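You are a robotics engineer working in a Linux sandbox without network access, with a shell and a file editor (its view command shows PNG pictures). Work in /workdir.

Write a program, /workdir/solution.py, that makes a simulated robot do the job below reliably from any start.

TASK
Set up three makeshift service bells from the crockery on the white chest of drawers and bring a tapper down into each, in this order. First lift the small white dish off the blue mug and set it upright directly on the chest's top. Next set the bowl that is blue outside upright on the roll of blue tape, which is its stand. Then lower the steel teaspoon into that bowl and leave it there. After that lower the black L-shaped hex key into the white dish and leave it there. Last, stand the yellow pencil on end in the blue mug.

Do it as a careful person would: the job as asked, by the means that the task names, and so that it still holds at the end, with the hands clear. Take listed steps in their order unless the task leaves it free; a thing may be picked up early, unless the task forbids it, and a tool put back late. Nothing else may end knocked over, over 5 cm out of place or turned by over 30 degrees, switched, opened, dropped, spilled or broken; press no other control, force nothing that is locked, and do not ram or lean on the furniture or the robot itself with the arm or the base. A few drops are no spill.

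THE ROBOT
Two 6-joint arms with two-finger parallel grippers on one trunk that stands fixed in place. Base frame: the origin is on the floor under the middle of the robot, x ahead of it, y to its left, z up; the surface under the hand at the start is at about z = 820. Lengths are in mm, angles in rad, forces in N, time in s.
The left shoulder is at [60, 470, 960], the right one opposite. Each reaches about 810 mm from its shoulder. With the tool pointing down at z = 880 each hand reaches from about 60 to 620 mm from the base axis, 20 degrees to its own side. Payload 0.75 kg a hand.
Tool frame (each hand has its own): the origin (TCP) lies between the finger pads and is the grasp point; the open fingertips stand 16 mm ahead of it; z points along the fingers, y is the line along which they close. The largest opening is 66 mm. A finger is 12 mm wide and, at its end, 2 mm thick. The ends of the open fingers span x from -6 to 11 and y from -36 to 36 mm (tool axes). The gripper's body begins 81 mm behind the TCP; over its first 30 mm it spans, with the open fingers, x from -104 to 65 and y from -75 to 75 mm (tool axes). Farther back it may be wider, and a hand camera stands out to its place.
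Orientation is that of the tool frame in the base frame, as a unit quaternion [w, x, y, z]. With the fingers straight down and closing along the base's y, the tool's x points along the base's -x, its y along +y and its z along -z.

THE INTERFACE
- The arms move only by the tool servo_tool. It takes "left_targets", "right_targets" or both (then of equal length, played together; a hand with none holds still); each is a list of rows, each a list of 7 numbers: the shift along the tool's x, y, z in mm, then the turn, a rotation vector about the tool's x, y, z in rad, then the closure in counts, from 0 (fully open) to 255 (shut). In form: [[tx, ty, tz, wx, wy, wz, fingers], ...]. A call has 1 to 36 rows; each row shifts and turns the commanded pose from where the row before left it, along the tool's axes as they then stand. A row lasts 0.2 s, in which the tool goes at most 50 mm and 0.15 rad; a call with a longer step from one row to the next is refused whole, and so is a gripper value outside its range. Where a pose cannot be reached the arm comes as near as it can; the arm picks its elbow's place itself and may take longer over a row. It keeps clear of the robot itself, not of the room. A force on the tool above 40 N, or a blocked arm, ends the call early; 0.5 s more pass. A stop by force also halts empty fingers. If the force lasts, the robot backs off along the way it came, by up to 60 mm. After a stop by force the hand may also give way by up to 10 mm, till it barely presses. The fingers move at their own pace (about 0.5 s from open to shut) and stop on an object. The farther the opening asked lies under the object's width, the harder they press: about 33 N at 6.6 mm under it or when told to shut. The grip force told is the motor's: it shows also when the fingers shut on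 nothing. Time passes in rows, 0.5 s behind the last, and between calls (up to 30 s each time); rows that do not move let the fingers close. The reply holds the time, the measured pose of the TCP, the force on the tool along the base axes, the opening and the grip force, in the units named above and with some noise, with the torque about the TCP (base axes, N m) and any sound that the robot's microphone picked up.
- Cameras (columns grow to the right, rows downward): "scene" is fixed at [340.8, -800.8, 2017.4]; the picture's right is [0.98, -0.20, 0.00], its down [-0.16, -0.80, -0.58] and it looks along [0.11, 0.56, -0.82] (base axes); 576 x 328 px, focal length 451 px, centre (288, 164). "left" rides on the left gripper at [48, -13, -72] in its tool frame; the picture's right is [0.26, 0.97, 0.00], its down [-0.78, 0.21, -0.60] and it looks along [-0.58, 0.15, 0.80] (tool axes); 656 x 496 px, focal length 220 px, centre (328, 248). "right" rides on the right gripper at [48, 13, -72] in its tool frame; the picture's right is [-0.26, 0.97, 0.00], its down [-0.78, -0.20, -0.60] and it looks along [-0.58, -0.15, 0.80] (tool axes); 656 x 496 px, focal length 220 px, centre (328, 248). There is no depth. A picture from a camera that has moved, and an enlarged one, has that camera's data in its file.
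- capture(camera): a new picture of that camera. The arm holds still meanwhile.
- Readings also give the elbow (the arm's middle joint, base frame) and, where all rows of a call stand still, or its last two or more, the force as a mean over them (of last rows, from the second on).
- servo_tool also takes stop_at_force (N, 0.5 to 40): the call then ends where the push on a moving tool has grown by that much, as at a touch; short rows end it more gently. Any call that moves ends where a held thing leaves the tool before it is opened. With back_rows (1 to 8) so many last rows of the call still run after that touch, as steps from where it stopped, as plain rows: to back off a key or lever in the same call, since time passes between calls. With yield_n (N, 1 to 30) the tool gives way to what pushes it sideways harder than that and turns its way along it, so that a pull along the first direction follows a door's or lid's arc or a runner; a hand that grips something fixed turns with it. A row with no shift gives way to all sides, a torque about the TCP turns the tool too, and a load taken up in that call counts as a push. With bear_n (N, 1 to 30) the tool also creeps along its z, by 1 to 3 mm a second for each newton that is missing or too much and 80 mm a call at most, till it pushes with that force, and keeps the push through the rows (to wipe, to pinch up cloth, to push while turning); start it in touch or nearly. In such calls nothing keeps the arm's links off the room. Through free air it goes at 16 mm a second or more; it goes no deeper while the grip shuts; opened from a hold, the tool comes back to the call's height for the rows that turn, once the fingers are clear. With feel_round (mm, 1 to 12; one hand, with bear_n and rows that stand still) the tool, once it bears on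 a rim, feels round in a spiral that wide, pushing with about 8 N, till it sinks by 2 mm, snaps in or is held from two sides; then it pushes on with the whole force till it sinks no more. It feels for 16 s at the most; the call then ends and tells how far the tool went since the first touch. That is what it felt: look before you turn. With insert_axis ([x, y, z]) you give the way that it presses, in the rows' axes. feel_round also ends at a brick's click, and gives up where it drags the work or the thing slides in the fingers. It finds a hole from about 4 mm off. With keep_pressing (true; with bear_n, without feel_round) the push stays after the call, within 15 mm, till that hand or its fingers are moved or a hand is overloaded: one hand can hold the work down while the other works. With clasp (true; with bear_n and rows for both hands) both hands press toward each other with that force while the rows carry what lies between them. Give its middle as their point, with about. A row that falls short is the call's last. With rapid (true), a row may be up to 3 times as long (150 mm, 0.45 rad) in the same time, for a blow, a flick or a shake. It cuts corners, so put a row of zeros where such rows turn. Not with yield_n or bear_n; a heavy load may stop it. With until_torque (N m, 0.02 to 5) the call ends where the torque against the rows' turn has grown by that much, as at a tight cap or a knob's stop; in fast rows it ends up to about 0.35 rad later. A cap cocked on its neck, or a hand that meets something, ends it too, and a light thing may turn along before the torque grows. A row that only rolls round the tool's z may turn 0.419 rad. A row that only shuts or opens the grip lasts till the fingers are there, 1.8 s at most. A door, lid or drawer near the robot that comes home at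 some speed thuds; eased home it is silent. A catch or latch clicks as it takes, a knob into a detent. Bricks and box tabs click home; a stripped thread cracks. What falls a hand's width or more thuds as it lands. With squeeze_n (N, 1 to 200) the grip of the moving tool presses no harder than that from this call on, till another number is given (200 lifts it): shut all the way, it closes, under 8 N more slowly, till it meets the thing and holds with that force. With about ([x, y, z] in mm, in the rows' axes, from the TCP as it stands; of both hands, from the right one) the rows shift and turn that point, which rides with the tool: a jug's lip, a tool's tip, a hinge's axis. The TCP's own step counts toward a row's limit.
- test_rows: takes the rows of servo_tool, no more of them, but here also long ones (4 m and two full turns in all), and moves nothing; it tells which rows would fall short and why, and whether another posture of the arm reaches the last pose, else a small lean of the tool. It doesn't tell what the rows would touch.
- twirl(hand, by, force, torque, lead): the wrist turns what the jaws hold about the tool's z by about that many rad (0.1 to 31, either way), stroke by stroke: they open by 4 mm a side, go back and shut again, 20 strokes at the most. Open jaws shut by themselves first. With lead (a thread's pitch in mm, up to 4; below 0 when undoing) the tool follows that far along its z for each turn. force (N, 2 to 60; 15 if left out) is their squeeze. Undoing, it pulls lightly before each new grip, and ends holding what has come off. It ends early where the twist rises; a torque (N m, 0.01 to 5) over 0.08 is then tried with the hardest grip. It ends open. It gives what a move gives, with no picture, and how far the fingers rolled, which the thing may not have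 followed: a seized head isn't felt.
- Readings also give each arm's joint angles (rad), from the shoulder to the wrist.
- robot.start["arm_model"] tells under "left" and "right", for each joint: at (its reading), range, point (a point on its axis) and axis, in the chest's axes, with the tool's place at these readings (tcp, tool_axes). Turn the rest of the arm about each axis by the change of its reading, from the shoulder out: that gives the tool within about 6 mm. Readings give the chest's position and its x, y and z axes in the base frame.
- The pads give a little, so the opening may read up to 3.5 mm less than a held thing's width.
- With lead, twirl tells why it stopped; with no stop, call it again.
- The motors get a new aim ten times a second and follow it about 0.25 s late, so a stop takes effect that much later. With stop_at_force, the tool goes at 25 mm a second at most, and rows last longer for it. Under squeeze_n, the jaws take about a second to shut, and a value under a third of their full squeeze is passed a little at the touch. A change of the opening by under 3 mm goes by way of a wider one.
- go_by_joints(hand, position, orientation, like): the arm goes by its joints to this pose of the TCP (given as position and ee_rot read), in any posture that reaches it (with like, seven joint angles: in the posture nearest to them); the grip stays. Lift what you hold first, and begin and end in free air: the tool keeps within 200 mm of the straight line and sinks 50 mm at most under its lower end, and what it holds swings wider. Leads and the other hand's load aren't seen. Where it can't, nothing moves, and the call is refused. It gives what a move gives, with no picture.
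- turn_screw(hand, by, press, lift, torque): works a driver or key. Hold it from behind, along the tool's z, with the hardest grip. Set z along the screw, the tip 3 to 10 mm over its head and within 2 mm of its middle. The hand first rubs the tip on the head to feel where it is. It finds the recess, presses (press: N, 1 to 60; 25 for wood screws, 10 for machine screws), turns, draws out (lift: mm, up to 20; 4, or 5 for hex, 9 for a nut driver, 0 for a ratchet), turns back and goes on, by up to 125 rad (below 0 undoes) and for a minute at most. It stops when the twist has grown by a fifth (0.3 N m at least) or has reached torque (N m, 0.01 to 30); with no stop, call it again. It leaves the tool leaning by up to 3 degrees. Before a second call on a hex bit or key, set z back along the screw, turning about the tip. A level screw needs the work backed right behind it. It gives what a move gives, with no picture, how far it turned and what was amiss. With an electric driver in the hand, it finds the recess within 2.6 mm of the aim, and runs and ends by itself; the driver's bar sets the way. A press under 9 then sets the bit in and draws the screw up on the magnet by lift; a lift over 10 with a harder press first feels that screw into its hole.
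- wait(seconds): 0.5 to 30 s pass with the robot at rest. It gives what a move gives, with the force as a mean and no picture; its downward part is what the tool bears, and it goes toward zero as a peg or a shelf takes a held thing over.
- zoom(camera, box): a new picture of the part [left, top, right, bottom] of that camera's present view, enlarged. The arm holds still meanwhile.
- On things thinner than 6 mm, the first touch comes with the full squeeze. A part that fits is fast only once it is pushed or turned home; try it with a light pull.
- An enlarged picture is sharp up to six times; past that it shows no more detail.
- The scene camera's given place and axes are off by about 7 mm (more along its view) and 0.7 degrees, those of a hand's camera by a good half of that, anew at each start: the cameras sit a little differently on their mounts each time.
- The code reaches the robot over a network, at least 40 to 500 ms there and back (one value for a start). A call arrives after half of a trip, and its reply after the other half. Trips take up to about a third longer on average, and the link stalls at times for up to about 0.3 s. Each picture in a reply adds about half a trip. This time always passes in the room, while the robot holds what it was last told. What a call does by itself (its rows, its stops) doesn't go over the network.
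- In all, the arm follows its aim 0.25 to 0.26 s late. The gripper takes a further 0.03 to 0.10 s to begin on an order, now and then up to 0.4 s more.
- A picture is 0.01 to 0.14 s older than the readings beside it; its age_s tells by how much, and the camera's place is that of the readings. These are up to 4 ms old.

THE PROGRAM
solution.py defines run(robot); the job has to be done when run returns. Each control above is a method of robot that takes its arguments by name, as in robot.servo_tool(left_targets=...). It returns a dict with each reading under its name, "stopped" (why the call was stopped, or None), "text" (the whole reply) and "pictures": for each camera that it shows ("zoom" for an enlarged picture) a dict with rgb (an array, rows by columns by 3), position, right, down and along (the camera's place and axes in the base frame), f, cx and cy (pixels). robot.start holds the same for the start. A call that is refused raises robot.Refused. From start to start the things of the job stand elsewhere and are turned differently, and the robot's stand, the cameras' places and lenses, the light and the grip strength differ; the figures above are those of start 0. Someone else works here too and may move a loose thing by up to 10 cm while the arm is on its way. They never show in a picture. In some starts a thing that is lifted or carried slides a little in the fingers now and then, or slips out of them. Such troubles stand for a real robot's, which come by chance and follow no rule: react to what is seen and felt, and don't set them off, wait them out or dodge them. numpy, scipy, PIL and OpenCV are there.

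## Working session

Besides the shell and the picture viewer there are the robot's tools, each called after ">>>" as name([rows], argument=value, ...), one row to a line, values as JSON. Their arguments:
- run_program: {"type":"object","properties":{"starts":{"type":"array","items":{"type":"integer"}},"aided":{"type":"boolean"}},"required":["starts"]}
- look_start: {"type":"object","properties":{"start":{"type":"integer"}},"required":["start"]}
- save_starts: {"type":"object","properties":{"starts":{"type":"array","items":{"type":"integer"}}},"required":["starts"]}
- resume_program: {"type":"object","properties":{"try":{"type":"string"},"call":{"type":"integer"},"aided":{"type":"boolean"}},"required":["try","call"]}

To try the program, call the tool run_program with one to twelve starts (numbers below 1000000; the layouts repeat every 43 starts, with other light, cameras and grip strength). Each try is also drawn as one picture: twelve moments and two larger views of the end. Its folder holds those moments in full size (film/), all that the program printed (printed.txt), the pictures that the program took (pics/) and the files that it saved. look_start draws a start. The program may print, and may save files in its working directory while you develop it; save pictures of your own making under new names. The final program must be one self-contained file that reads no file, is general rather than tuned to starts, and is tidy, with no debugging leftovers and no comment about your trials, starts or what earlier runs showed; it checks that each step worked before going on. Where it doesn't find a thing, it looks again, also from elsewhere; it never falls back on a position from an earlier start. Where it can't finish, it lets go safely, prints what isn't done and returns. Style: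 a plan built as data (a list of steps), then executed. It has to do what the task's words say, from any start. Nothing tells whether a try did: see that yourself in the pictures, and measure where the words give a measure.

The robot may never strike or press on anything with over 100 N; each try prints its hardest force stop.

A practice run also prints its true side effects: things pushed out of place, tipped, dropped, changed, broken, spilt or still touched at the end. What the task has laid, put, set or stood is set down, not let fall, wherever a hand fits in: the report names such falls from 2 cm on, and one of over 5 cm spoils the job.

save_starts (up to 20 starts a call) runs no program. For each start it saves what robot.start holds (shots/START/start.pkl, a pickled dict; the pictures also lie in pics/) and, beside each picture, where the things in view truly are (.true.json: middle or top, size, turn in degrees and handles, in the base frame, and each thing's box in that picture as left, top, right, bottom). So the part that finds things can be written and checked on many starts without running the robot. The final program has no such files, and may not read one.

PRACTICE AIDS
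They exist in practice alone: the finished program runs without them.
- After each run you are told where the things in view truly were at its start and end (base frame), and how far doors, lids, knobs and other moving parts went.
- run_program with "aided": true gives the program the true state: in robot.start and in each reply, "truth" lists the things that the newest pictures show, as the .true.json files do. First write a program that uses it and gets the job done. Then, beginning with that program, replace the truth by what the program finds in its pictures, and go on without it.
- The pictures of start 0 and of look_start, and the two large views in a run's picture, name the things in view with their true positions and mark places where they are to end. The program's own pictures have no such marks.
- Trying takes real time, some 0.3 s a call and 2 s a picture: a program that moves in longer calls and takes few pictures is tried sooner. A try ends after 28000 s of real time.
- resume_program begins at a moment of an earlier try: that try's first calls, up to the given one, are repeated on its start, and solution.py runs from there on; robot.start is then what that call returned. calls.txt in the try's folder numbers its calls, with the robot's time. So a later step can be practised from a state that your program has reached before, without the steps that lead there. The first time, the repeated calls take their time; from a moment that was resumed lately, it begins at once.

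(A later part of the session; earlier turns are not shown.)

```bash
cd /workdir && cat parts/p1_geometry.py parts/p2_shapes.py
```

```text
"""Sets up three service bells: dish, bowl and mug, each with its tapper.

The scene camera maps the chest's top. Each step of PLAN is then planned on that map, steered by the
camera of the working hand, and checked in a new survey before the next one begins.
Lengths are in mm and angles in rad; poses are 4 x 4 matrices in the base frame.
"""
from collections import Counter
from contextlib import suppress
from dataclasses import dataclass, replace
from itertools import islice, product

import cv2
import numpy as np
from scipy.spatial.transform import Rotation

# ---------------------------------------------------------------- geometry

UP = np.array([0.0, 0.0, 1.0])
DEG = np.pi / 180


def unit(v):
    v = np.asarray(v, float)
    return v / np.maximum(np.linalg.norm(v, axis=-1, keepdims=True), 1e-9)


def shift(x, y=None, z=None):
    """The pose that shifts by a vector, or by three numbers (arrays of them give arrays of poses)."""
    v = np.asarray(x, float) if y is None else np.stack(np.broadcast_arrays(x, y, z), -1)
    pose = np.tile(np.eye(4), v.shape[:-1] + (1, 1))
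    pose[..., :3, 3] = v
    return pose


def turn(axis, angle):
    """The pose that turns about the axis 'x', 'y' or 'z'."""
    i, j = {"x": (1, 2), "y": (2, 0), "z": (0, 1)}[axis]
    pose = np.tile(np.eye(4), np.shape(angle) + (1, 1))
    pose[..., i, i] = pose[..., j, j] = np.cos(angle)
    pose[..., j, i] = np.sin(angle)
    pose[..., i, j] = -np.sin(angle)
    return pose


def inverse(pose):
    return np.linalg.inv(pose)


def place(pose, points):
    """Points given in the frame of a pose (or of several), in the frame that the pose is given in."""
    return np.asarray(points, float) @ np.swapaxes(pose[..., :3, :3], -1, -2) + pose[..., None, :3, 3]


def nudged(pose, change):
    """The pose shifted by change[:3] and turned about its own origin by the rotation vector change[3:]."""
    new = pose.copy()
    new[:3, 3] += change[:3]
    new[:3, :3] = Rotation.from_rotvec(change[3:]).as_matrix() @ pose[:3, :3]
    return new


def difference(new, old):
    """The change for which nudged(old, change) is new."""
    return np.r_[new[:3, 3] - old[:3, 3], Rotation.from_matrix(new[:3, :3] @ old[:3, :3].T).as_rotvec()]


def lever(arm):
    """Converts a small change about a pivot into the change about the point at `arm` from it."""
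    matrix = np.eye(6)
    matrix[:3, 3:] = np.cross(arm, np.eye(3))
    return matrix


def spread(*sigmas):
    return np.diag(np.square(sigmas))


def apart(a, b):
    """The level distance between two poses."""
    return np.linalg.norm(a[..., :2, 3] - b[..., :2, 3], axis=-1)


def lean(pose):
    return np.arccos(np.clip(pose[..., 2, 2], -1, 1))


def unspun(pose, like):
    """The pose, turned about its own z till it is nearest to the other."""
    rest = inverse(pose) @ like
    return pose @ turn("z", np.arctan2(rest[1, 0] - rest[0, 1], rest[0, 0] + rest[1, 1]))


def to_polyline(points, corners):
    """The distances of points from a line through the corners."""
    least = np.inf
    for a, b in zip(corners[:-1], corners[1:]):
        off = points - a
        off = off - np.clip(off @ (b - a) / ((b - a) @ (b - a)), 0, 1)[..., None] * (b - a)
        least = np.minimum(least, np.einsum("...i,...i", off, off))
    return np.sqrt(least)


def along_polyline(corners, step):
    """Points about a step apart on a line through the corners, whose further columns are blended too."""
    corners = np.asarray(corners, float)
    run = np.r_[0, np.cumsum(np.linalg.norm(np.diff(corners[:, :3], axis=0), axis=1))]
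    at = np.linspace(0, run[-1], int(np.ceil(run[-1] / step)) + 1)
    return np.column_stack([np.interp(at, run, column) for column in corners.T])


def around(radius, height, count):
    angle = np.arange(count) * 2 * np.pi / count
    return np.column_stack([radius * np.cos(angle), radius * np.sin(angle), np.full(count, float(height))])


# ---------------------------------------------------------------- the things
#
# A thing's frame has its origin on the surface that it rests on, under its middle, with z up.
# Its outline, seen from an eye, is a table with a row for each point of it: the point, the outward
# normal of the plane of sight, the channel that shows the edge and the sign of its step outward
# (0 for either). Its probes are points that must show a certain colour. Of a thing that is handled,
# `opening` is the gap with which the fingers come, `thickness` the range of the gap in a sound grip,
# and `leverage` the most (see Arm.leverage) at which an arm can lift it.

TOP = 820.0                             # height of the chest's top
HALF_TOP = np.array([225.0, 450.0])     # half its depth and width
LIGHT, BLUE = 0, 1


def edge_rows(points, normals, channel, sign):
    return np.column_stack([points, normals, np.full((len(points), 2), (channel, sign))])


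def curve_edge(eye, points, tangents, outward, channel, sign):
    normals = unit(np.cross(tangents, eye - points))
    return edge_rows(points, normals * np.sign((normals * outward).sum(1))[:, None], channel, sign)


def line_edge(eye, a, b, outward, channel, sign, count):
    points = a + (b - a) * np.linspace(0.06, 0.94, count)[:, None]
    return curve_edge(eye, points, b - a, outward, channel, sign)


def ring_edge(eye, radius, height, channel, sign, count, side=0):
    """A level circle, or only its near (side 1) or far (side -1) part."""
    points = around(radius, height, count)
    outward = unit(points * [1, 1, 0])
    normals = unit(np.cross(np.cross(UP, outward), eye - points)) * np.sign(eye[2] - height)
    return edge_rows(points, normals, channel, sign)[side * ((eye - points) * outward).sum(1) >= 0]


def flank_edge(eye, profile, channel, sign, count):
    """Both flanks of a body of revolution whose profile is given as (radius, height), from below."""
    radii, heights = np.transpose(profile)
    height = np.linspace(heights[0], heights[-1], count + 2)[1:-1]
    radius = np.interp(height, heights, radii)
    slope = (np.interp(height + 3, heights, radii) - np.interp(height - 3, heights, radii)) / 6
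    cosine = (radius + slope * (eye[2] - height)) / max(np.hypot(*eye[:2]), 1.0)
    rows = []
    for way in (1, -1):
        angle = np.arctan2(eye[1], eye[0]) + way * np.arccos(np.clip(cosine, -1, 1))
        points = np.column_stack([radius * np.cos(angle), radius * np.sin(angle), height])
        normals = unit(np.column_stack([np.cos(angle), np.sin(angle), -slope]))
        rows.append(edge_rows(points, normals, channel, sign)[abs(cosine) < 0.95])
    return np.vstack(rows)


def rod_edge(eye, a, b, channel, sign, count):
    """Both sides of a round rod between two ends, each given as (x, y, z, radius)."""
    a, b = np.array(a, float), np.array(b, float)
    axis = a + (b - a) * np.linspace(0.04, 0.96, count)[:, None]
    normals = unit(np.cross((b - a)[:3], eye - axis[:, :3]))
    return np.vstack([edge_rows(axis[:, :3] + way * axis[:, 3:] * normals, way * normals, channel, sign)
                      for way in (1, -1)])


def end_edge(eye, end, outward, channel, sign):
    """The end of a rod; it counts four times, as nothing else tells the place along the rod."""
    points = np.tile(np.array(end, float), (4, 1))
    return curve_edge(eye, points, np.cross(outward, eye - points), outward, channel, sign)


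def near_side(eye, radius, height):
    points = around(radius, height, 24)
    return points[unit(points * [1, 1, 0]) @ unit(eye * [1, 1, 0]) > 0.45]


class Round:
    """A body of revolution: its section is a line of (radius, height) with a half thickness.

    Its grips pinch the wall: the fingertips' radius and height, and the tool's outward and sideways lean in degrees.
    """
    lies = faces = shift(0, 0, [0])
    least_share, leverage = 0.5, np.inf

    def __init__(self):
        self.section = np.array(self.section, float)
        self.radius, self.height = self.section.max(0) + self.half
        rings = along_polyline(np.column_stack([self.section, np.zeros(len(self.section))]), 14)[:, :2]
        points = np.vstack([around(r, z, max(1, int(r / 2.2))) for r, z in rings])
        self.balls = np.column_stack([points, np.full(len(points), self.half)])
        self.hull = np.vstack([around(r + self.half, z + way * self.half, 24)
                               for r, z in self.section for way in (-1, 1)])

    def distance(self, points):
        flat = np.stack([np.hypot(points[..., 0], points[..., 1]), points[..., 2]], -1)
        return to_polyline(flat, self.section) - self.half


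class Slim:
    """A long thing: its spine is a line of (x, y, z, radius). It is gripped at its holds, with any of the tilts."""
    lies, faces = turn("z", np.arange(120) * 3 * DEG), shift(0, 0, [0])
    least_share, leverage = 0.6, np.inf
    tilts, opening, thickness = (-45, -30, -15, 0, 15, 30, 45), 30, (3, 11)

    def __init__(self):
        self.spine = np.array(self.spine, float)
        self.balls = along_polyline(self.spine, 7)
        self.radius = np.hypot(*self.spine[:, :2].T).max() + 3
        self.height = self.spine[:, 2].max() + 3
        self.hull = np.vstack([self.balls[:, :3] + way * self.balls[:, 3:] for way in (*np.eye(3), *-np.eye(3))])

    def distance(self, points):
        return np.min([to_polyline(points, pair[:, :3]) - pair[:, 3].mean()
                       for pair in np.stack([self.spine[:-1], self.spine[1:]], 1)], 0)


class Dish(Round):
    name = "dish"
    section, half = [(0, 2), (36, 2), (43, 7), (46, 13), (48, 21)], 2.0
    grips = [(45.0, 9.8, 17, tilt) for tilt in (-45, -30, -15, 0, 15, 30, 45)]
    opening, thickness = 30, (1, 9)

    def outline(self, eye):
        return np.vstack([ring_edge(eye, 49.5, 22, LIGHT, -1, 72, side=1),
                          ring_edge(eye, 49.5, 22, LIGHT, 0, 72, side=-1)])

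    def probes(self, eye):
        return [("pale", np.vstack([around(40, 22, 10), around(20, 22, 5)]))]


class Bowl(Round):
    name = "bowl"
    section, half = [(0, 7), (30, 7), (31, 2), (31, 7), (45, 14), (57, 24), (65, 36), (70, 50), (73, 66)], 2.0
    grips = [(66.4, 40, 18, 0), (66.8, 41, 17, -15), (67.5, 43, 16, -30), (68, 44, 15, -38), (68.2, 45, 15, -45)]
    opening, thickness, leverage = 36, (6.5, 16), 1200.0

    def outline(self, eye):
        return ring_edge(eye, 73.3, 67.5, LIGHT, -1, 90)

    def probes(self, eye):
        return [("pale", np.vstack([around(64, 67, 12), around(30, 67, 6)]))]


class Tape(Round):
    name = "tape"
    section, half = [(42, 4), (51, 4), (51, 21), (42, 21), (42, 4)], 4.0
    least_share = 0.25

    def outline(self, eye):
        return np.vstack([ring_edge(eye, 55, 25, BLUE, -1, 48, side=-1), ring_edge(eye, 41, 25, BLUE, 1, 40),
                          ring_edge(eye, 55, 0.3, BLUE, -1, 48, side=1),
                          flank_edge(eye, [(55, 0), (55, 25)], BLUE, -1, 3)])

    def probes(self, eye):
        return [("blue", np.vstack([around(48, 25, 16), near_side(eye, 55, 10)])), ("not blue", around(28, 25, 8)),
                ("not blue", near_side(eye, 66, 0))]


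class Mug(Round):
    name = "mug"
    section, half = [(0, 3), (36.5, 3), (36.5, 92.5)], 2.5
    handle = np.array([(40, 0, 80), (58, 0, 81), (70, 0, 68), (71, 0, 48), (60, 0, 32), (40, 0, 26)], float)

    def __init__(self):
        super().__init__()
        self.radius = 78

    def distance(self, points):
        return np.minimum(super().distance(points), to_polyline(points, self.handle) - 8)

    def outline(self, eye):
        return np.vstack([ring_edge(eye, 37, 1.5, BLUE, -1, 40, side=1), ring_edge(eye, 37.5, 94, BLUE, 1, 40),
                          flank_edge(eye, [(37.5, 3), (39.3, 92)], BLUE, -1, 12)])

    def probes(self, eye):
        return [("bluish", np.vstack([near_side(eye, 37.5, height) for height in (12, 30, 50)]))]


class Bottle(Round):
    name = "bottle"
    section, half = [(0, 16), (16, 16), (16, 140), (0, 200)], 16.0
    least_share = 1.0

    def outline(self, eye):
        return np.vstack([ring_edge(eye, 15.5, 216, BLUE, 1, 24, side=-1),
                          ring_edge(eye, 15.5, 203, BLUE, 1, 24, side=1)])

    def probes(self, eye):
        return [("yellow", around(9, 215, 8)), ("not yellow", around(32, 212, 12))]


class Spoon(Slim):
    name = "spoon"
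    spine = [(-66, 0, 2.5, 3), (-48, 0, 3, 3), (0, 0, 10, 2.5), (24, 0, 11, 2.5), (40, 0, 8, 8), (60, 0, 8, 8)]
    holds, thickness = (-40, -30, -18, -6), (1, 11)     # the fingers may roll it onto its edge

    def outline(self, eye):
        angle = np.linspace(-2.7, 2.7, 24)
        head = np.column_stack([49.5 + 22 * np.cos(angle), 14.2 * np.sin(angle), np.full(24, 9.0)])
        tangents = np.column_stack([-22 * np.sin(angle), 14.2 * np.cos(angle), np.zeros(24)])
        return np.vstack([curve_edge(eye, head, tangents, head - [48, 0, 9], LIGHT, 0),
                          rod_edge(eye, (-66, 0, 2, 4.4), (-45, 0, 3, 4.4), LIGHT, 0, 4),
                          rod_edge(eye, (-42, 0, 3.3, 4.2), (18, 0, 12, 2.4), LIGHT, 0, 11),
                          end_edge(eye, (-70, 0, 2), -np.eye(3)[0], LIGHT, 0)])

    def probes(self, eye):
        axis = along_polyline(self.spine[:4, :3], 9)
        beside = np.vstack([axis[:-1] + [0, 17, 0], axis[:-1] - [0, 17, 0], [(-82, 0, 0)],
                            around(30, 6, 8)[[0, 1, 2, 6, 7]] * [1.3, 1, 1] + [49, 0, 0]])
        head = np.vstack([around(5, 8, 5), around(10.5, 9, 12)]) * [1.6, 1, 1] + [49, 0, 0]
        return [("steel", head), ("steel", axis), ("not steel", beside)]


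class Key(Slim):
    """The short leg is at the +x end and points along +y; with the other face up, the frame's z points down."""
    name = "hex key"
    spine = [(-45, 0, 2.5, 2.7), (38, 0, 2.5, 2.7), (45, 7, 2.5, 2.7), (45, 31, 2.5, 2.7)]
    faces = shift(0, [0, 31], [0, 5]) @ turn("x", [0, np.pi])
    lies = np.vstack([Slim.lies @ face for face in faces])
    holds, opening = (-20, -8, 6), 26

    def outline(self, eye):
        return np.vstack([rod_edge(eye, (-47, 0, 2.5, 2.7), (37, 0, 2.5, 2.7), LIGHT, 1, 16),
                          rod_edge(eye, (45, 8, 2.5, 2.7), (45, 33, 2.5, 2.7), LIGHT, 1, 7),
                          end_edge(eye, (-47.5, 0, 2.5), -np.eye(3)[0], LIGHT, 1),
                          end_edge(eye, (45, 33.5, 2.5), np.eye(3)[1], LIGHT, 1)])

    def probes(self, eye):
        long_leg, short_leg = along_polyline(self.spine[:2, :3], 7), along_polyline(self.spine[2:, :3], 5)
        beside = np.vstack([long_leg[:-1] + [0, 10, 0], long_leg - [0, 10, 0], short_leg + [10, 0, 0]])
        return [("black", long_leg), ("black", short_leg), ("not black", beside)]


class Pencil(Slim):
    """The point is at the +x end."""
    name = "pencil"
    spine = [(-83, 0, 3.7, 3.8), (74, 0, 3.7, 3.8), (87, 0, 3.7, 1)]
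    holds, tilts = (-40, -28, 28, 40), (-45, -35, -25, -12, 0, 12, 25, 35, 45)

    def outline(self, eye):
        return np.vstack([rod_edge(eye, (-63, 0, 3.7, 3.7), (74, 0, 3.7, 3.7), BLUE, 1, 24),
                          rod_edge(eye, (76, 0, 3.7, 3.3), (85, 0, 3.7, 1.7), BLUE, 1, 2),
                          end_edge(eye, (-63.5, 0, 3.7), -np.eye(3)[0], BLUE, 1),
                          end_edge(eye, (-86.5, 0, 3.7), -np.eye(3)[0], BLUE, 1),
                          end_edge(eye, (86.5, 0, 3.7), np.eye(3)[0], BLUE, 1)])

    def probes(self, eye):
        axis = along_polyline([(-59, 0, 3.7), (75, 0, 3.7)], 8)
        return [("yellow", axis), ("not yellow", np.vstack([axis[::2] + [0, 12, 0], axis[::2] - [0, 12, 0]])),
                ("pink", along_polyline([(-84, 0, 3.7), (-80, 0, 3.7)], 2)), ("yellow", axis[[0, 0, -1, -1]])]


class Chest:
    """The slab of the chest's top; the frame's origin is the middle of its upper face."""
    name = "chest"

    def outline(self, eye):
        corners = np.array([(-1, -1, 0), (1, -1, 0), (1, 1, 0), (-1, 1, 0)]) * [*HALF_TOP, 0]
        rows = []
        for a, b in zip(corners, np.roll(corners, -1, 0)):
            count, facing = int(np.linalg.norm(b - a) / 18), unit(eye - a) @ unit(a + b) > 0.1
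            rows.append(line_edge(eye, a, b, a + b, LIGHT, 0, count))
            if facing:
                rows.append(line_edge(eye, a - 20 * UP, b - 20 * UP, -UP, LIGHT, -1, count // 2))
        return np.vstack(rows)

    def probes(self, eye):
        inside = np.array([(x, y, 0) for x in (-0.9, 0, 0.9) for y in np.linspace(-0.95, 0.95, 9)])
        return [("pale", inside * [*HALF_TOP, 0])]


class Edges:
    """Outlines given in the base frame, taken together as one shape at a pose that has no turn."""

    def __init__(self, rows, pose):
        self.rows = rows - np.r_[pose[:3, 3], np.zeros(5)]

    def outline(self, eye):
        return self.rows.copy()

    def probes(self, eye):
        return []


DISH, BOWL, TAPE, MUG, BOTTLE = Dish(), Bowl(), Tape(), Mug(), Bottle()
SPOON, KEY, PENCIL, CHEST = Spoon(), Key(), Pencil(), Chest()
```

```bash
cd /workdir && cat parts/p3_vision.py parts/p5_map.py parts/p7_steps.py
```

```text
# ---------------------------------------------------------------- seeing

def ramp(value, low, high):
    return np.clip((value - low) / (high - low), 0, 1)


def sample(image, pixels, outside=0.0):
    """The image at an array of pixel positions."""
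    flat = pixels.reshape(-1, 2).astype(np.float32)
    padded = np.zeros((len(flat) // 1024 + 1, 1024, 2), np.float32)
    padded.reshape(-1, 2)[:len(flat)] = flat
    values = cv2.remap(image, padded, None, cv2.INTER_LINEAR, borderValue=outside)
    return values.reshape(-1)[:len(flat)].reshape(pixels.shape[:-1])


def camera_pose(picture):
    pose = shift(picture["position"])
    axes = np.column_stack([picture["right"], picture["down"], picture["along"]])
    pose[:3, :3] = Rotation.from_matrix(axes).as_matrix()
    return pose


class View:
    """A picture with its camera. `open` is 0 where the picture tells nothing, as behind the fingers."""

    def __init__(self, picture, pose, top):
        self.rgb = picture["rgb"]
        self.pose, self.f = pose, picture["f"]
        self.centre = np.array([picture["cx"], picture["cy"]]) - 0.5
        self.open = np.zeros(self.rgb.shape[:2], np.float32)
        self.open[2:-2, 2:-2] = 1
        image = cv2.GaussianBlur(self.rgb.astype(np.float32), (0, 0), 0.8)
        image /= self.white(top)
        self.red = image[..., 0] - image[..., 1] - abs(image[..., 1] - image[..., 2]) / 2
        self.channels = (image @ np.float32([0.4, 0.45, 0.15]), image[..., 2] - image[..., 0])
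        self.colours = {}

    @property
    def eye(self):
        return self.pose[:3, 3]

    def project(self, points):
        local = (points - self.eye) @ self.pose[:3, :3]
        pixels = self.centre + self.f * local[..., :2] / np.maximum(local[..., 2:], 1.0)
        return np.where(local[..., 2:] > 5, np.clip(pixels, -20000, 20000), -20000)

    def white(self, top):
        """The colour of the chest's top in this light."""
        grid = np.array(list(product(np.linspace(-1, 1, 30), np.linspace(-1, 1, 60), [0])))
        pixels = self.project(place(top, grid * [*HALF_TOP, 0]))
        column, row = pixels[sample(self.open, pixels) > 0.5].astype(int).T
        colours = (self.rgb[row, column] if len(row) > 50 else self.rgb[::8, ::8]).reshape(-1, 3).astype(np.float32)
        brightness = colours.sum(1)
        return np.maximum(np.median(colours[brightness >= 0.75 * np.percentile(brightness, 85)], 0), 20)

    def colour(self, name):
        """How well each pixel fits the name, from 0 to 1."""
        if name not in self.colours:
            light, blue = self.channels
            if name.startswith("not "):
                fit = 1 - self.colour(name[4:])
            elif name == "blue":
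                fit = ramp(blue / (light + 0.15), 0.2, 0.4)
            elif name == "bluish":
                fit = ramp(blue / (light + 0.15), 0.08, 0.22)
            elif name == "yellow":
                fit = ramp(-blue / (light + 0.15), 0.3, 0.5)
            elif name == "pink":
                fit = ramp(self.red / (light + 0.15), 0.04, 0.14)
            elif name == "black":
                fit = ramp(-light, -0.62, -0.42) * ramp(-abs(blue), -0.16, -0.1)
            elif name == "pale":
                fit = ramp(light, 0.45, 0.6) * ramp(-abs(blue), -0.28, -0.18)
            else:
                size = min(int(46 * self.f / max(self.eye[2] - TOP, 60)) | 1, 151)
                ground = cv2.medianBlur(np.clip(light * 150, 1, 255).astype(np.uint8), size) / np.float32(150)
                contrast = cv2.GaussianBlur(abs(light / ground - 1), (0, 0), 1)
                fit = ramp(contrast, 0.04, 0.13) * ramp(-abs(blue), -0.2, -0.12) * ramp(light, 0.15, 0.3)
            self.colours[name] = fit.astype(np.float32)
        return self.colours[name]

    def cover(self, points, margin=0, mask=None):
        """Blanks the convex outline of the points in the mask, or else in `open`."""
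        mask = self.open if mask is None else mask
        ahead = points[(points - self.eye) @ self.pose[:3, 2] > 6]
        if len(ahead) > 2:
            hull = cv2.convexHull(np.rint(self.project(ahead)).astype(np.int32))
            cv2.fillConvexPoly(mask, hull, 0)
            if margin:
                cv2.polylines(mask, [hull], True, 0, 2 * margin)

    def within(self, points):
        """A mask that is open inside the convex outline of the points alone."""
        outside = np.ones_like(self.open)
        self.cover(points, 0, outside)
        return 1 - outside

    def edges(self, shape, pose, mask):
        """The open part of a shape's outline: its rows in the base frame, its pixels and their normals."""
        rows = shape.outline(place(inverse(pose), self.eye)[0])
        rows[:, :3], rows[:, 3:6] = place(pose, rows[:, :3]), rows[:, 3:6] @ pose[:3, :3].T
        pixels = self.project(rows[:, :3])
        seen = sample(mask, pixels) > 0.9
        return rows[seen], pixels[seen], unit(rows[seen, 3:6] @ self.pose[:3, :2]), seen.sum() / max(len(seen), 1)

    def steps(self, rows, pixels, normals, reach, mask):
        """For each point of an outline, the strength of its kind of edge at each pixel across it."""
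        across = pixels[:, None] + np.arange(-reach - 1, reach + 2)[:, None] * normals[:, None]
        aside = normals[:, None, ::-1] * [1, -1]
        light, blue = (sum(sample(channel, across + k * aside) for k in (-1, 0, 1)) / 3 for channel in self.channels)
        profile = np.where(rows[:, 6:7] == LIGHT, light, blue)
        step = (profile[:, 2:] - profile[:, :-2]) / 2
        step = np.where(rows[:, 7:8] == 0, abs(step), step * rows[:, 7:8])
        clear = sample(mask, across) > 0.9
        return np.maximum(step, 0) * (clear[:, 2:] & clear[:, :-2])

    def colour_score(self, shape, pose, offsets, mask):
        """How well the probes fit at the pose, shifted by each offset: that of the worst kind of probe."""
        scores = []
        for name, points in shape.probes(place(inverse(pose), self.eye)[0]):
            pixels = self.project(place(pose, points) + offsets[:, None])
            seen = sample(mask, pixels)
            scores.append(((sample(self.colour(name), pixels) * seen).sum(1) + 0.6) / (seen.sum(1) + 1))
        return np.min(scores, 0)


@dataclass
class Sighting:
    """A pose at which a view shows a shape, and how well."""
    pose: np.ndarray
    support: float = 0.0        # share of the open outline that lies on edges
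    share: float = 0.0          # share of the outline that is open
    colour: float = 0.0
    doubt: np.ndarray = None    # covariance of the pose

    @property
    def quality(self):
        return self.support * min(1.0, self.colour / 0.75) * min(1.0, self.share / 0.25)


def fit(view, shape, pose, doubt, reach, mask=None, seed=0):
    """Moves the shape, as far as the covariance `doubt` lets it, till its outline lies on the picture's edges.

    Within a wide reach (in pixels) poses are drawn at random; a narrow one is settled by least squares.
    """
    mask = view.open if mask is None else mask
    random, prior, expected = np.random.default_rng(seed), np.linalg.inv(doubt), pose
    for reach in [r for r in (reach, reach * 2 // 3, reach // 3) if r > 4] + [4, 3, 2, 2]:
        rows, pixels, normals, share = view.edges(shape, pose, mask)
        if len(rows) < 8:
            return Sighting(expected, doubt=doubt)
        steps = view.steps(rows, pixels, normals, reach, mask)
        local = (rows[:, :3] - view.eye) @ view.pose[:3, :3]
        pull = np.column_stack([normals, -(normals * local[:, :2]).sum(1) / local[:, 2]])
        pull = view.f / local[:, 2:] * pull @ view.pose[:3, :3].T
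        jacobian = np.column_stack([pull, np.cross(rows[:, :3] - pose[:3, 3], pull)])
        off, each, change = difference(pose, expected), np.arange(len(rows)), np.zeros(6)
        if reach > 4:
            scatter = np.linalg.inv(jacobian.T @ jacobian / len(rows) / (reach / 2.5) ** 2 + prior)
            scatter = np.linalg.cholesky(scatter + 1e-12 * np.eye(6))
            strength = np.pad(steps / (steps + 0.03), ((0, 0), (1, 1)))
            for scale in (1, 0.6, 0.35, 0.2, 0.1):
                blurred = cv2.GaussianBlur(strength, (0, 1), max(0.6, reach * scale / 8))
                draws = np.vstack([change, change + scale * random.standard_normal((1500, 6)) @ scatter.T])
                at = np.clip(np.rint(draws @ jacobian.T).astype(int) + reach + 1, 0, 2 * reach + 2)
                strain = ((draws + off) @ prior * (draws + off)).sum(1)
                change = draws[np.argmax(blurred[each, at].sum(1) - 0.15 * strain)]
        else:
            peak = np.clip(steps.argmax(1), 1, 2 * reach - 1)
            before, here, after = (steps[each, peak + k] for k in (-1, 0, 1))
            found = (here > 0.007) & (here >= before) & (here >= after)
            miss = peak - reach + np.clip((before - after) / np.minimum(2 * (before - 2 * here + after), -1e-6), -1, 1)
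            for _ in range(5):
                left = miss - jacobian @ change
                weights = found / (1 + (left / 0.8) ** 2)
                firmness = jacobian.T @ (jacobian * weights[:, None]) + prior
                change = np.linalg.solve(firmness, jacobian.T @ (weights * miss) - prior @ off)
        pose = nudged(pose, change)
    support = (found * ramp(-abs(left), -2.0, -1.0) * ramp(here, 0.004, 0.012)).mean()
    colour = view.colour_score(shape, pose, np.zeros((1, 3)), mask)[0] if shape.probes(view.eye) else 1.0
    return Sighting(pose, support, share, colour, np.linalg.inv(firmness))


def best_of(sightings):
    return max(sightings, key=lambda sighting: sighting.quality, default=Sighting(None))


def best_fit(view, shape, pose, doubt, reach, mask=None):
    return best_of(fit(view, shape, pose, doubt, reach, mask, seed) for seed in range(3))


def likely_poses(view, shape, bases, offsets, mask, count):
    """The best few of all base poses, each shifted by every offset, by their probes and outlines."""
    middle, found = offsets.mean(0), []
    offsets = offsets - middle
    for base in bases:
        base = shift(middle) @ base
        colour = view.colour_score(shape, base, offsets, mask)
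        hopeful, colour = offsets[colour > 0.45], colour[colour > 0.45]
        rows = shape.outline(place(inverse(base), view.eye)[0])[::2]
        points, normals = place(base, rows[:, :3]), rows[:, 3:6] @ base[:3, :3].T
        for start in range(0, len(hopeful), 4000):
            at = points + hopeful[start:start + 4000, None]
            span = np.maximum(np.linalg.norm(at - view.eye, axis=-1, keepdims=True) * 1.3 / view.f, 1.5)
            outer, inner = view.project(at + span * normals), view.project(at - span * normals)
            step = np.zeros(at.shape[:2])
            for number, channel in enumerate(view.channels):
                k = rows[:, 6] == number
                step[:, k] = sample(channel, outer[:, k]) - sample(channel, inner[:, k])
            step = np.maximum(np.where(rows[:, 7] == 0, abs(step), step * rows[:, 7]), 0)
            seen = sample(mask, outer) * sample(mask, inner)
            edge = (step / (step + 0.05) * seen).sum(1) / np.maximum(seen.sum(1), 0.55 * len(rows))
            score = edge * colour[start:start + 4000]
            found += [(score[i], shift(hopeful[start + i]) @ base) for i in np.argsort(-score)[:40]]
    best = []
    for _, pose in sorted(found, key=lambda entry: -entry[0]):
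        if all(apart(pose, other) > 8 or np.abs(pose - other)[:3, :3].max() > 0.25 for other in best):
            best.append(pose)
            if len(best) == count:
                break
    return best


def level_grid(middle, half, step):
    x, y = np.meshgrid(*(np.arange(-h, h + step / 2, step) for h in half))
    return np.column_stack([x.ravel(), y.ravel(), np.zeros(x.size)]) + [middle[0], middle[1], 0]


def search(view, shape, bases, offsets, doubt, mask=None, count=4):
    """The best sighting of the shape at any of the base poses, shifted by any of the offsets."""
    mask = view.open if mask is None else mask
    if isinstance(shape, Slim):
        name, points = shape.probes(view.eye)[0]
        spots = offsets + [0, 0, bases[0][2, 3] + points[:, 2].mean()]
        pixels = view.project(spots)
        offsets = offsets[sample(cv2.dilate(view.colour(name) * mask, np.ones((3, 3))), pixels) > 0.5]
        bases = [base @ shift(-points.mean(0) * [1, 1, 0]) for base in bases]
    poses = likely_poses(view, shape, bases, offsets, mask, count) if len(offsets) else []
    return best_of(fit(view, shape, pose, doubt, 6, mask) for pose in poses)


def joined(wide, tiles):
    """One large picture from a camera's whole view and enlarged parts of it."""
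    f = max(tile["f"] for tile in tiles)
    centre = np.array([wide["cx"], wide["cy"]]) * f / wide["f"]
    size = (2 * centre).astype(int)
    canvas = np.zeros((size[1], size[0], 3), np.uint8)
    for picture in [wide] + tiles:
        scale = f / picture["f"]
        origin = centre - 0.5 - scale * (np.array([picture["cx"], picture["cy"]]) - 0.5)
        warp = np.column_stack([scale * np.eye(2), origin])
        part = cv2.warpAffine(picture["rgb"], warp, size, flags=cv2.INTER_CUBIC, borderMode=cv2.BORDER_REPLICATE)
        inside = cv2.warpAffine(np.ones(picture["rgb"].shape[:2], np.uint8), warp, size, flags=cv2.INTER_NEAREST) > 0
        if picture is not wide:
            gain = canvas[inside].mean(0) / part[inside].mean(0)
            part = np.clip(part * gain.astype(np.float32), 0, 255).astype(np.uint8)
        canvas[inside | (picture is wide)] = part[inside | (picture is wide)]
    return {"rgb": canvas, "f": f, "cx": centre[0], "cy": centre[1]}


# ---------------------------------------------------------------- the map

class Table:
    """The chest's top and the pose of each thing on it."""

    def __init__(self, top, things=(), failed=()):
        self.top, self.things = top, dict(things)
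        self.failed = list(failed)  # tool poses of grasps that came to nothing

    def changed(self, shape, pose):
        return Table(self.top, {**self.things, shape: pose}, self.failed)

    def margin(self, points):
        """How far points lie inside the edge of the top."""
        return (HALF_TOP - abs(place(inverse(self.top), points)[..., :2])).min(-1)

    def clearance(self, balls, without=(), floor=True):
        """The least gap, up to 40 mm, that each set of balls leaves to the things, the top and the walls."""
        centres, radii = balls[..., :3], balls[..., 3]
        gaps = np.minimum((self.top[:2, 3] + HALF_TOP + 10 - centres[..., :2]).min(-1) - radii, 40.0)
        if floor:
            gaps = np.minimum(gaps, centres[..., 2] - TOP - radii)
        for shape, pose in self.things.items():
            if shape not in without:
                local = place(inverse(pose), centres)
                near = (np.hypot(local[..., 0], local[..., 1]) - radii < shape.radius + 40) & \
                       (local[..., 2] - radii < shape.height + 40)
                gaps[near] = np.minimum(gaps[near], shape.distance(local[near]) - radii[near])
        return gaps.min(-1)

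    def overlap(self, shape, other):
        """Whether the map has two things in the same place."""
        if shape not in self.things or other not in self.things:
            return False
        return other.distance(place(inverse(self.things[other]) @ self.things[shape], shape.balls[:, :3])).min() < -3

    def hemmed(self, shape):
        """Whether the shape lies on the top and can't be lifted without grazing another thing."""
        balls = place_balls(shift(0, 0, [20, 45, 70]) @ self.things[shape], shape.balls)
        return self.rests_on(shape, CHEST) and self.clearance(balls, (shape,)).min() < 2

    def rests_on(self, shape, support):
        """Whether the shape lies on or in the support; crockery has to be upright for that."""
        pose = self.things.get(shape)
        if pose is None or isinstance(shape, Round) and lean(pose) > 5 * DEG:
            return False
        if support is CHEST:
            return pose[2, 3] < TOP + 6
        at = self.things.get(support)
        return at is not None and pose[2, 3] > at[2, 3] + 10 and apart(pose, at) < (12 if shape is BOWL else 60)

    def bare(self, view, shape):
        """Where the view is open and shows no other round thing; for the spoon, also nothing beyond the top."""
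        mask = view.open.copy()
        for other, pose in self.things.items():
            if other is not shape and isinstance(other, Round):
                view.cover(place(pose, other.hull), 3, mask)
        if shape is SPOON:
            mask *= view.within(place(self.top, level_grid((0, 0), HALF_TOP - 3, 6)))
        return mask

    def mask(self, view, shape, pose):
        """Where the view is open and no other thing stands before the shape."""
        if not isinstance(shape, Round) and pose[2, 3] < TOP + 10:
            return self.bare(view, shape)
        mask, eye = view.open.copy(), shift(view.eye)
        for other, at in self.things.items():
            if other is not shape and isinstance(other, Round):
                hull, stacked = place(at, other.hull), apart(at, pose) < other.radius
                if at[2, 3] > pose[2, 3] if stacked else apart(at, eye) < apart(pose, eye):
                    view.cover(hull, 3, mask)
                elif stacked and isinstance(shape, Slim):
                    wall = hull[(hull - at[:3, 3]) @ ((view.eye - at[:3, 3]) * [1, 1, 0]) > 0]
                    mask *= np.maximum(1 - view.within(wall), view.within(hull[-24:]))
        return mask

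    def landmarks(self, view):
        return np.vstack([view.edges(shape, pose, self.mask(view, shape, pose))[0]
                          for shape, pose in {CHEST: self.top, **self.things}.items()
                          if shape is CHEST or doubt_about(pose) is LYING])




# ---------------------------------------------------------------- the plan

@dataclass
class Step:
    words: str
    thing: object
    support: object
    seats: dict = None      # where the thing may be let go (see `pitched`), each with what speaks against it
    approach: float = 30.0  # height above the seat from which it is lowered
    lowest: float = 0.0     # least height of the TCP over the support's foot


PLAN = [
    Step("set the white dish upright on the chest's top", DISH, CHEST),
    Step("set the blue bowl upright on the roll of tape", BOWL, TAPE, {(0, 0, 0, 17): 0}, approach=35),
    Step("lower the teaspoon into the bowl", SPOON, BOWL,
         {(22, -16, 0, 45): 0.3, (30, -24, 0, 42): 0, (38, -28, 0, 47): 0.1, (45, -28, 0, 54): 0.4}, approach=75),
    Step("lower the hex key into the dish", KEY, DISH,
         {(15, -15, -15, 16.5): 0, (20, -18, -15, 19.5): 0.1, (26, -18, -15, 24): 0.5}, approach=45),
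    Step("stand the pencil on end in the mug", PENCIL, MUG,
         {(90, 0, 0, 92): 0, (81, -6, 0, 91): 0.05, (72, -13, 0, 88): 0.4,
          (270, 0, 0, 92): 0, (261, -6, 0, 91): 0.05, (252, -13, 0, 88): 0.4}, approach=115, lowest=112),
]
```

```bash
cd /workdir && cat parts/p4_arm.py
```

```text
# ---------------------------------------------------------------- the arms

LINKS = (305.9, 300.0, 200.0)           # shoulder to elbow, to wrist, to TCP
FINGERTIP = np.array([4.3, 0.0, 16.0])  # middle of the fingertips in the tool frame
WIDEST = 66.0
JOINT_RANGES = np.array([(-3, -1.2, 0.25, -3, 0.1, -3), (3, 1.39, 3, 3, 2.16, 3)])
STILL = np.array([0.03, 0.07, 0.07, 0.05, 0.05, 0.05]) * DEG    # a joint that near its goal is left alone
PLAY = spread(*np.array([0.4, 0.6, 0.6, 2.5, 1.2, 3.0]) * DEG, 4, 4, 3)     # of the joints, and the map's offset


class Setback(Exception):
    """Something went otherwise than planned; the step begins anew with a look at the chest."""


def finger_span(z):
    """A finger's section at the height z in the tool frame: from x, to x, and from y, to y beyond half the gap."""
    back = 15.0 - z
    return -0.5 - 0.34 * back, 9.3 + 0.2 * back, 0.09 * back, 2 + 0.42 * back


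def finger_balls(gap):
    balls = []
    for z in (13.5, 8, 0, -11, -25, -42, -62):
        x0, x1, y0, y1 = finger_span(z)
        radius = max(2.0, (y1 - y0) / 2)
        balls += [(x, way * (gap + y0 + y1) / 2, z, radius)
                  for x in np.linspace(x0 + radius, x1 - radius, 3) for way in (1, -1)]
    return np.array(balls)


def body_balls(side):
    rail = [(0, y, -102, 24) for y in np.linspace(-54, 54, 5)]
    spine = [(x, 0, -105, 27) for x in np.linspace(-80, 40, 6)]
    wrist = [(0, 0, z, 44) for z in (-135, -165, -200)]
    return np.array(rail + spine + wrist + [(54, -13 * side, -86, 24)], float)


def place_balls(pose, balls):
    centres = place(pose, balls[:, :3])
    return np.concatenate([centres, np.broadcast_to(balls[:, 3:], centres.shape[:-1] + (1,))], -1)


class Fingers:
    """The edges of the open fingers that the hand's own camera sees, in the tool frame."""

    def outline(self, eye):
        rows = []
        for way in (1, -1):
            a, b, c, d = np.array([(9.3, 33, 15.5), (-0.45, 32.55, 14.5), (-21.9, 38.2, -48.1),
                                   (18.6, 50.9, -28.7)]) * [1, way, 1]
            rows += [line_edge(eye, p, q, (p + q) / 2 - inside, LIGHT, 1, count)
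                     for p, q, inside, count in ((a, b, d, 6), (b, c, d, 16), (a, d, c, 16))]
        return np.vstack(rows)

    def probes(self, eye):
        return []


class Arm:
    """One arm. Its poses are true ones on the map; `play` is what lies between them and the readings."""

    def __init__(self, robot, hand):
        self.robot, self.hand = robot, hand
        self.side = 1 if hand == "left" else -1
        self.shoulder = np.array([60.0, 470.0 * self.side, 960.0])
        self.body = body_balls(self.side)
        self.home = shift(75, 219 * self.side, 1040) @ turn("z", -1.3 * self.side) @ turn("y", np.pi - 0.1)
        self.play, self.doubt = np.zeros(9), PLAY.copy()
        self.counts = 0
        self.load = None        # the shape in the fingers and its pose in the tool frame
        w, x, y, z = robot.start[f"{hand}_ee_rot"]
        read = shift(robot.start[f"{hand}_position"])
        read[:3, :3] = Rotation.from_quat([x, y, z, w]).as_matrix()
        self.zeros = self.solve(read) - self.joint_readings(robot.start)
        self.take_reading(robot.start)
        self.aim = self.looked_from = self.angles
        self.bias = np.zeros(6)  # lead of the aim over each joint in the middle of its dead band
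        self.mount = inverse(self.chain(self.angles)[-1]) @ camera_pose(robot.start["pictures"][hand])
        self.calibrated = False

    # The linkage

    def chain(self, angles):
        """The frames of the six joints and of the tool."""
        frames = [shift(self.shoulder)]
        for axis, length, angle in zip("zyyzyz", (0, 0, *LINKS[:2], 0, 0), np.moveaxis(angles, -1, 0)):
            frames.append(frames[-1] @ shift(0, 0, length) @ turn(axis, angle))
        return frames[1:] + [frames[-1] @ shift(0, 0, LINKS[2])]

    def wrist(self, pose):
        return pose[..., :3, 3] - LINKS[2] * pose[..., :3, 2] - self.shoulder

    def solve(self, pose):
        """The joint angles for a pose (or several), with the elbow up."""
        x, y, z = np.moveaxis(self.wrist(pose), -1, 0)
        upper, fore = LINKS[:2]
        elbow = np.arccos(np.clip((x * x + y * y + z * z - upper ** 2 - fore ** 2) / (2 * upper * fore), -1, 1))
        heading = np.arctan2(y, x)
        reach = np.arctan2(np.hypot(x, y), z) - np.arctan2(fore * np.sin(elbow), upper + fore * np.cos(elbow))
        rest = turn("y", -reach - elbow) @ turn("z", -heading) @ pose
        return np.stack([heading, reach, elbow, np.arctan2(rest[..., 1, 2], rest[..., 0, 2]), lean(rest),
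                         np.arctan2(rest[..., 2, 1], -rest[..., 2, 0])], -1)

    def leverage(self, pose):
        """What a load costs the shoulder: the level distances of the wrist and of the TCP from it, added up."""
        return np.linalg.norm(self.wrist(pose)[..., :2], axis=-1) + apart(pose, shift(self.shoulder))

    def strain(self, pose, leverage=np.inf, slack=0):
        """How hard a pose is for the arm: 0 at ease, and without bounds near a limit or a straight wrist."""
        _, reach, elbow, twist, bend, roll = np.moveaxis(self.solve(pose), -1, 0)
        parts = np.array([ramp(np.linalg.norm(self.wrist(pose), axis=-1) - slack, 530, 592),
                          ramp(self.leverage(pose) - leverage - 2 * slack, -110, 25),
                          ramp(reach, 1.25, 1.39), ramp(elbow, 2.4, 2.8), ramp(abs(twist), 1.2, 2.5),
                          ramp(-bend, -0.6, -0.22), ramp(bend, 1.95, 2.15), ramp(abs(roll), 2.6, 2.95)])
        return np.where(parts.max(0) < 1, (parts ** 3 + 2 * parts ** 16).sum(0), np.inf)

    def raised(self, pose, height):
        """The pose lifted, and drawn toward the shoulder where the arm would be too short for it."""
        wrist = self.wrist(pose)
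        longest = np.maximum(np.linalg.norm(wrist, axis=-1), 566)
        level = np.sqrt(np.maximum(longest ** 2 - (wrist[..., 2] + height) ** 2, 1))
        excess = np.maximum(1 - level / np.hypot(wrist[..., 0], wrist[..., 1]), 0)
        return shift(-excess * wrist[..., 0], -excess * wrist[..., 1], height) @ pose

    def links(self, pose):
        """Balls along the forearm and the upper arm."""
        frames = self.chain(self.solve(pose))
        return np.concatenate([place_balls(frames[k], np.array([(0, 0, z, 42.0) for z in range(100, 301, 50)]))
                               for k in (1, 2)], -2)

    # Readings

    def joint_readings(self, reply):
        """The readings of the six joints that move, with the same sense of turn for both arms."""
        return np.delete(reply[f"{self.hand}_joint angles"], 2) * [-self.side, 1, 1, -self.side, 1, -self.side]

    def take_reading(self, reply):
        self.angles, self.gap = self.zeros + self.joint_readings(reply), reply[f"{self.hand}_finger_gap"]
        self.push = reply[f"{self.hand}_ft_force"][2]

    @property
    def pose(self):
        return shift(self.play[6:]) @ self.chain(self.angles + self.play[:6])[-1]

    @property
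    def held(self):
        return self.pose @ self.load[1]

    def angles_for(self, pose):
        return self.solve(shift(-self.play[6:]) @ pose) - self.play[:6]

    def sensitivity(self):
        """How the tool's pose changes with the play."""
        *joints, tool = self.chain(self.angles + self.play[:6])
        axes = [frame[:3, "xyz".index(axis)] for frame, axis in zip(joints, "zyyzyz")]
        columns = [np.r_[np.cross(axis, tool[:3, 3] - frame[:3, 3]), axis] for frame, axis in zip(joints, axes)]
        return np.column_stack(columns + [np.eye(6, 3)])

    # Moves

    def play_rows(self, rows):
        """Tells whether the rows ran to their end."""
        for start in range(0, len(rows), 36):
            reply = self.robot.servo_tool(**{f"{self.hand}_targets": rows[start:start + 36]})
            self.take_reading(reply)
            short = "out of reach" in reply["text"]
            if reply["stopped"]:
                note("STOP", reply["stopped"][:90], np.linalg.norm(self.wrist(self.pose)))
                self.aim, self.bias = self.angles, np.zeros(6)
            elif short:
                note("SHORT", reply["text"].split("out of reach")[1][:150])
                self.aim = self.angles + self.bias
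            if self.load and (self.gap < 0.6 or "left the tool" in (reply["stopped"] or "")):
                name, self.load = self.load[0].name, None
                raise Setback(f"the {name} has slipped from the fingers")
            if reply["stopped"] or short:
                return False
        return True

    def stretch(self, angles):
        """How far out the wrist is, from 0 near the shoulder to 1."""
        return ramp(np.hypot(*self.wrist(self.chain(angles)[-1])[:2]), 330, 540)

    def sticking(self, angles):
        """Half the dead band that friction gives each joint; the shoulder's grows with the reach."""
        return np.array([0.1, 0.55 + 0.55 * self.stretch(angles), 0.28, 0.08, 0.08, 0.08]) * DEG

    def run_to(self, goal, pace, way=None):
        """Takes the joints straight to these angles, at most `pace` mm a row. Tells whether nothing stopped them.

        Each joint's aim keeps to that edge of its dead band where it moves toward the goal, unless `way` gives
        its place in the band (from -1 to 1). Of shoulder and elbow, one that stays is drawn the same way as the other.
        """
        start, goal = self.angles, np.clip(goal, *JOINT_RANGES)
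        if way is None:
            way = np.sign(goal - start) * (abs(goal - start) > STILL)
            way[1:3] = way[1] or 0.6 * way[2], way[2] or (2.5 if way[1] < 0 else 0.6) * way[1]
        first, last = (angles + self.bias + way * self.sticking(angles) for angles in (start, goal))
        aims = [self.aim]
        for aim, most in ((first, 40), (last, pace)):
            line = self.chain(np.linspace(aims[-1], aim, 9))[-1]
            steps = np.array([difference(b, a) for a, b in zip(line, line[1:])]) * [1, 1, 1, 280, 280, 280]
            longest = np.linalg.norm(steps.reshape(-1, 3), axis=1).max()
            aims += list(np.linspace(aims[-1], aim, int(8 * longest / most) + 2)[1:])
        line = self.chain(np.array(aims))[-1]
        rows = [[*difference(inverse(a) @ b, np.eye(4)).tolist(), self.counts] for a, b in zip(line, line[1:])]
        self.aim = last
        if not self.play_rows(rows + [[0] * 6 + [self.counts]]):
            return False
        lead, moved, half = self.aim - self.angles, self.angles - start, self.sticking(self.angles)
        self.bias = np.where(moved * np.sign(way) > 4 * STILL, lead - np.sign(way) * half,
                             np.clip(self.bias, lead - half, lead + half))
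        return True

    def legs(self, pose):
        """The joint angles by which a move to the pose goes.

        Where the arm is nearly straight, the friction of a shoulder and an elbow that turn opposite ways reads
        as an overload. There they take turns, and the one that lifts the hand goes first.
        """
        start, goal = self.angles, self.angles_for(pose)
        change = goal - start
        bent = 1.05 if self.load and self.load[0] is BOWL else 0.8
        if change[1] * change[2] > 0 or abs(change[1]) < STILL[1]:
            return [goal]
        further = np.linalg.norm(self.wrist(pose)) - np.linalg.norm(self.wrist(self.pose))
        if abs(further) < 1:
            goal = self.angles_for(shift(-further * unit(self.wrist(pose))) @ pose)
            goal[2] = start[2]
        if abs(further) < 1 or min(start[2], goal[2]) > bent:
            return [goal]
        border = start + change * np.clip((bent - start[2]) / change[2], 0, 1)
        first, last = (start, border) if change[2] > 0 else (border, goal)
        stairs = np.linspace(first, last, 2 + (int(abs(last - first)[1] / 0.09) if self.load else 0))
        points = [start, first]
        for a, b in zip(stairs, stairs[1:]):
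            middle = self.chain((a + b) / 2)
            wrist = self.chain(np.r_[(a[0] + b[0]) / 2, np.minimum(a, b)[1:]])[3]
            points += [self.solve(shift(wrist[:3, 3] - middle[3][:3, 3]) @ middle[-1]), b]
        points.append(goal)
        return [q for before, q in zip(points, points[1:]) if not np.allclose(before, q)]

    def move(self, pose, pace):
        """Goes to the pose by the joints. Friction alone can stop the arm, so a stopped move is taken up again."""
        for share in (1, 0.6, 0.4):
            legs, before = self.legs(pose), None
            for goal in legs:
                if before is not None:
                    goal = np.where(abs(goal - before) < 1e-6, self.angles, goal)
                if not self.run_to(goal, pace * share):
                    break
                before = goal
            else:
                return
        raise Setback(f"the {self.hand} arm is held up")

    def travel(self, poses):
        for pose in poses:
            self.move(pose, 20.0 if self.load else 35.0)

    def slide(self, pose):
        """Takes the hand along the top to the pose, in short steps that each aim at the pose's height."""
        for _ in range(int(apart(pose, self.pose) / 6) + 1):
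            left = (pose - self.pose)[:3, 3] * [1, 1, 0]
            if np.linalg.norm(left) > 5:
                self.run_to(self.angles_for(shift(-left * max(1 - 10 / np.linalg.norm(left), 0)) @ pose), 12.0)

    def miss(self, pose):
        change = difference(pose, self.pose)
        return np.linalg.norm(change[:3]) + 40 * np.linalg.norm(change[3:])

    def settle(self, pose, within, tries):
        for _ in range(tries):
            if self.miss(pose) > within:
                self.move(pose, 12.0)

    def over(self, pose):
        return self.pose[2, 3] - pose[2, 3]

    def descend(self, pose, height):
        """Comes down to this height over the pose in ever shorter steps. Tells whether the way was free."""
        lefts = [self.over(pose) - height]
        while lefts[-1] > 1.2:
            if len(lefts) > 3 and lefts[-4] - lefts[-1] < min(lefts[-1], 10) / 2 or len(lefts) > 15:
                return lefts[-1] < 4
            self.move(self.raised(pose, height + max(lefts[-1] - 25, 0.3 * lefts[-1] - 1.5, 0)), 12.0)
            lefts.append(self.over(pose) - height)
        note("descend", np.array(lefts), difference(self.pose, self.raised(pose, height)) * [1, 1, 1, 57, 57, 57])
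        return True

    def touch_down(self, pose, below):
        """Creeps down toward the pose and at most so far below it, till something bears the hand."""
        heights, pushes, biases = [self.over(pose)], [self.push], [self.bias]
        while heights[-1] > 1 - below:
            goal = self.angles_for(self.raised(pose, heights[-1] - 2.5))
            goal[1:3] = np.maximum(goal, self.angles)[1:3]
            stopped = not self.run_to(goal, 12.0)
            heights.append(self.over(pose))
            pushes.append(self.push)
            biases.append(self.bias)
            stalled = len(heights) > 3 and heights[-4] - heights[-1] < 2.5
            pushed = self.push > max(0, *pushes[:2]) + 6 + 2 * max(heights[-2] - heights[-1], 0)
            if stopped or stalled or pushed:
                note("touch", np.array(heights))
                self.bias = biases[max(len(biases) - 4, 0)]
                return self.ease_off()
        note("no touch", np.array(heights))

    def ease_off(self):
        """Stops pressing but stays in touch. Near the shoulder, friction alone would keep up a hard push."""
        touch, pose = self.angles, self.pose
        self.run_to(touch, 12.0, np.array([0, 1, 1, 0, 0, 0]) * (0.1 + 0.8 * self.stretch(touch)))
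        if self.over(pose) > 1.5:
            note("rose", self.over(pose))
            self.run_to(touch, 12.0)

    def open(self, gap):
        self.counts = int(np.clip(255 * (1 - gap / WIDEST), 0, 255))
        if abs(self.gap - gap) > 2:
            self.play_rows([[0] * 6 + [self.counts]] * 3)

    def shut(self):
        self.counts = 255
        rows = [[0] * 6 + [255]] * 7
        if not (self.play_rows(rows) or self.play_rows(rows)):
            raise Setback(f"the {self.hand} hand doesn't shut")

    # The hand's camera

    def view(self, top):
        """A view with the fingers blanked. The first with open fingers tells how the camera sits on the hand."""
        picture = self.robot.capture(camera=self.hand)["pictures"][self.hand]
        view = View(picture, self.pose @ self.mount, top)
        if not self.calibrated and self.gap > WIDEST - 2:
            seen = fit(view, Fingers(), self.pose, spread(4, 4, 4, 0.005, 0.005, 0.005), 24)
            if seen.support > 0.6:
                self.mount, self.calibrated = inverse(seen.pose) @ view.pose, True
                view.pose = self.pose @ self.mount
        for way in (1, -1):
            corners = [(x, way * (self.gap / 2 + y), z) for z in np.linspace(16, -75, 20)
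                       for x in finger_span(z)[:2] for y in finger_span(z)[2:]]
            knuckle = [(26, way * (self.gap / 2 + y), z) for y in (8, 30) for z in (-45, -60)]
            view.cover(place(self.pose, corners + knuckle), 4)
        return view

    def locate(self, view, landmarks):
        """Corrects the play, and with it the view's pose, by where the landmarks' edges lie in the view."""
        self.doubt += PLAY * min(0.5, 0.01 + 0.25 * np.sum((self.angles - self.looked_from) ** 2))
        self.looked_from = self.angles
        jacobian, pivot = self.sensitivity(), shift(self.pose[:3, 3])
        doubt = jacobian @ self.doubt @ jacobian.T
        reach = int(np.clip(700 * np.sqrt(np.trace(doubt[3:, 3:])), 9, 36))
        seen = best_fit(view, Edges(landmarks, pivot), pivot, doubt, reach)
        if seen.support > 0.45:
            gain = self.doubt @ jacobian.T @ np.linalg.inv(doubt)
            self.play -= gain @ difference(seen.pose, pivot)
            self.doubt -= gain @ (doubt - seen.doubt) @ gain.T
            view.pose = self.pose @ self.mount
        note("locate", "%.2f" % seen.support, self.play[:6] / DEG, self.play[6:])
```

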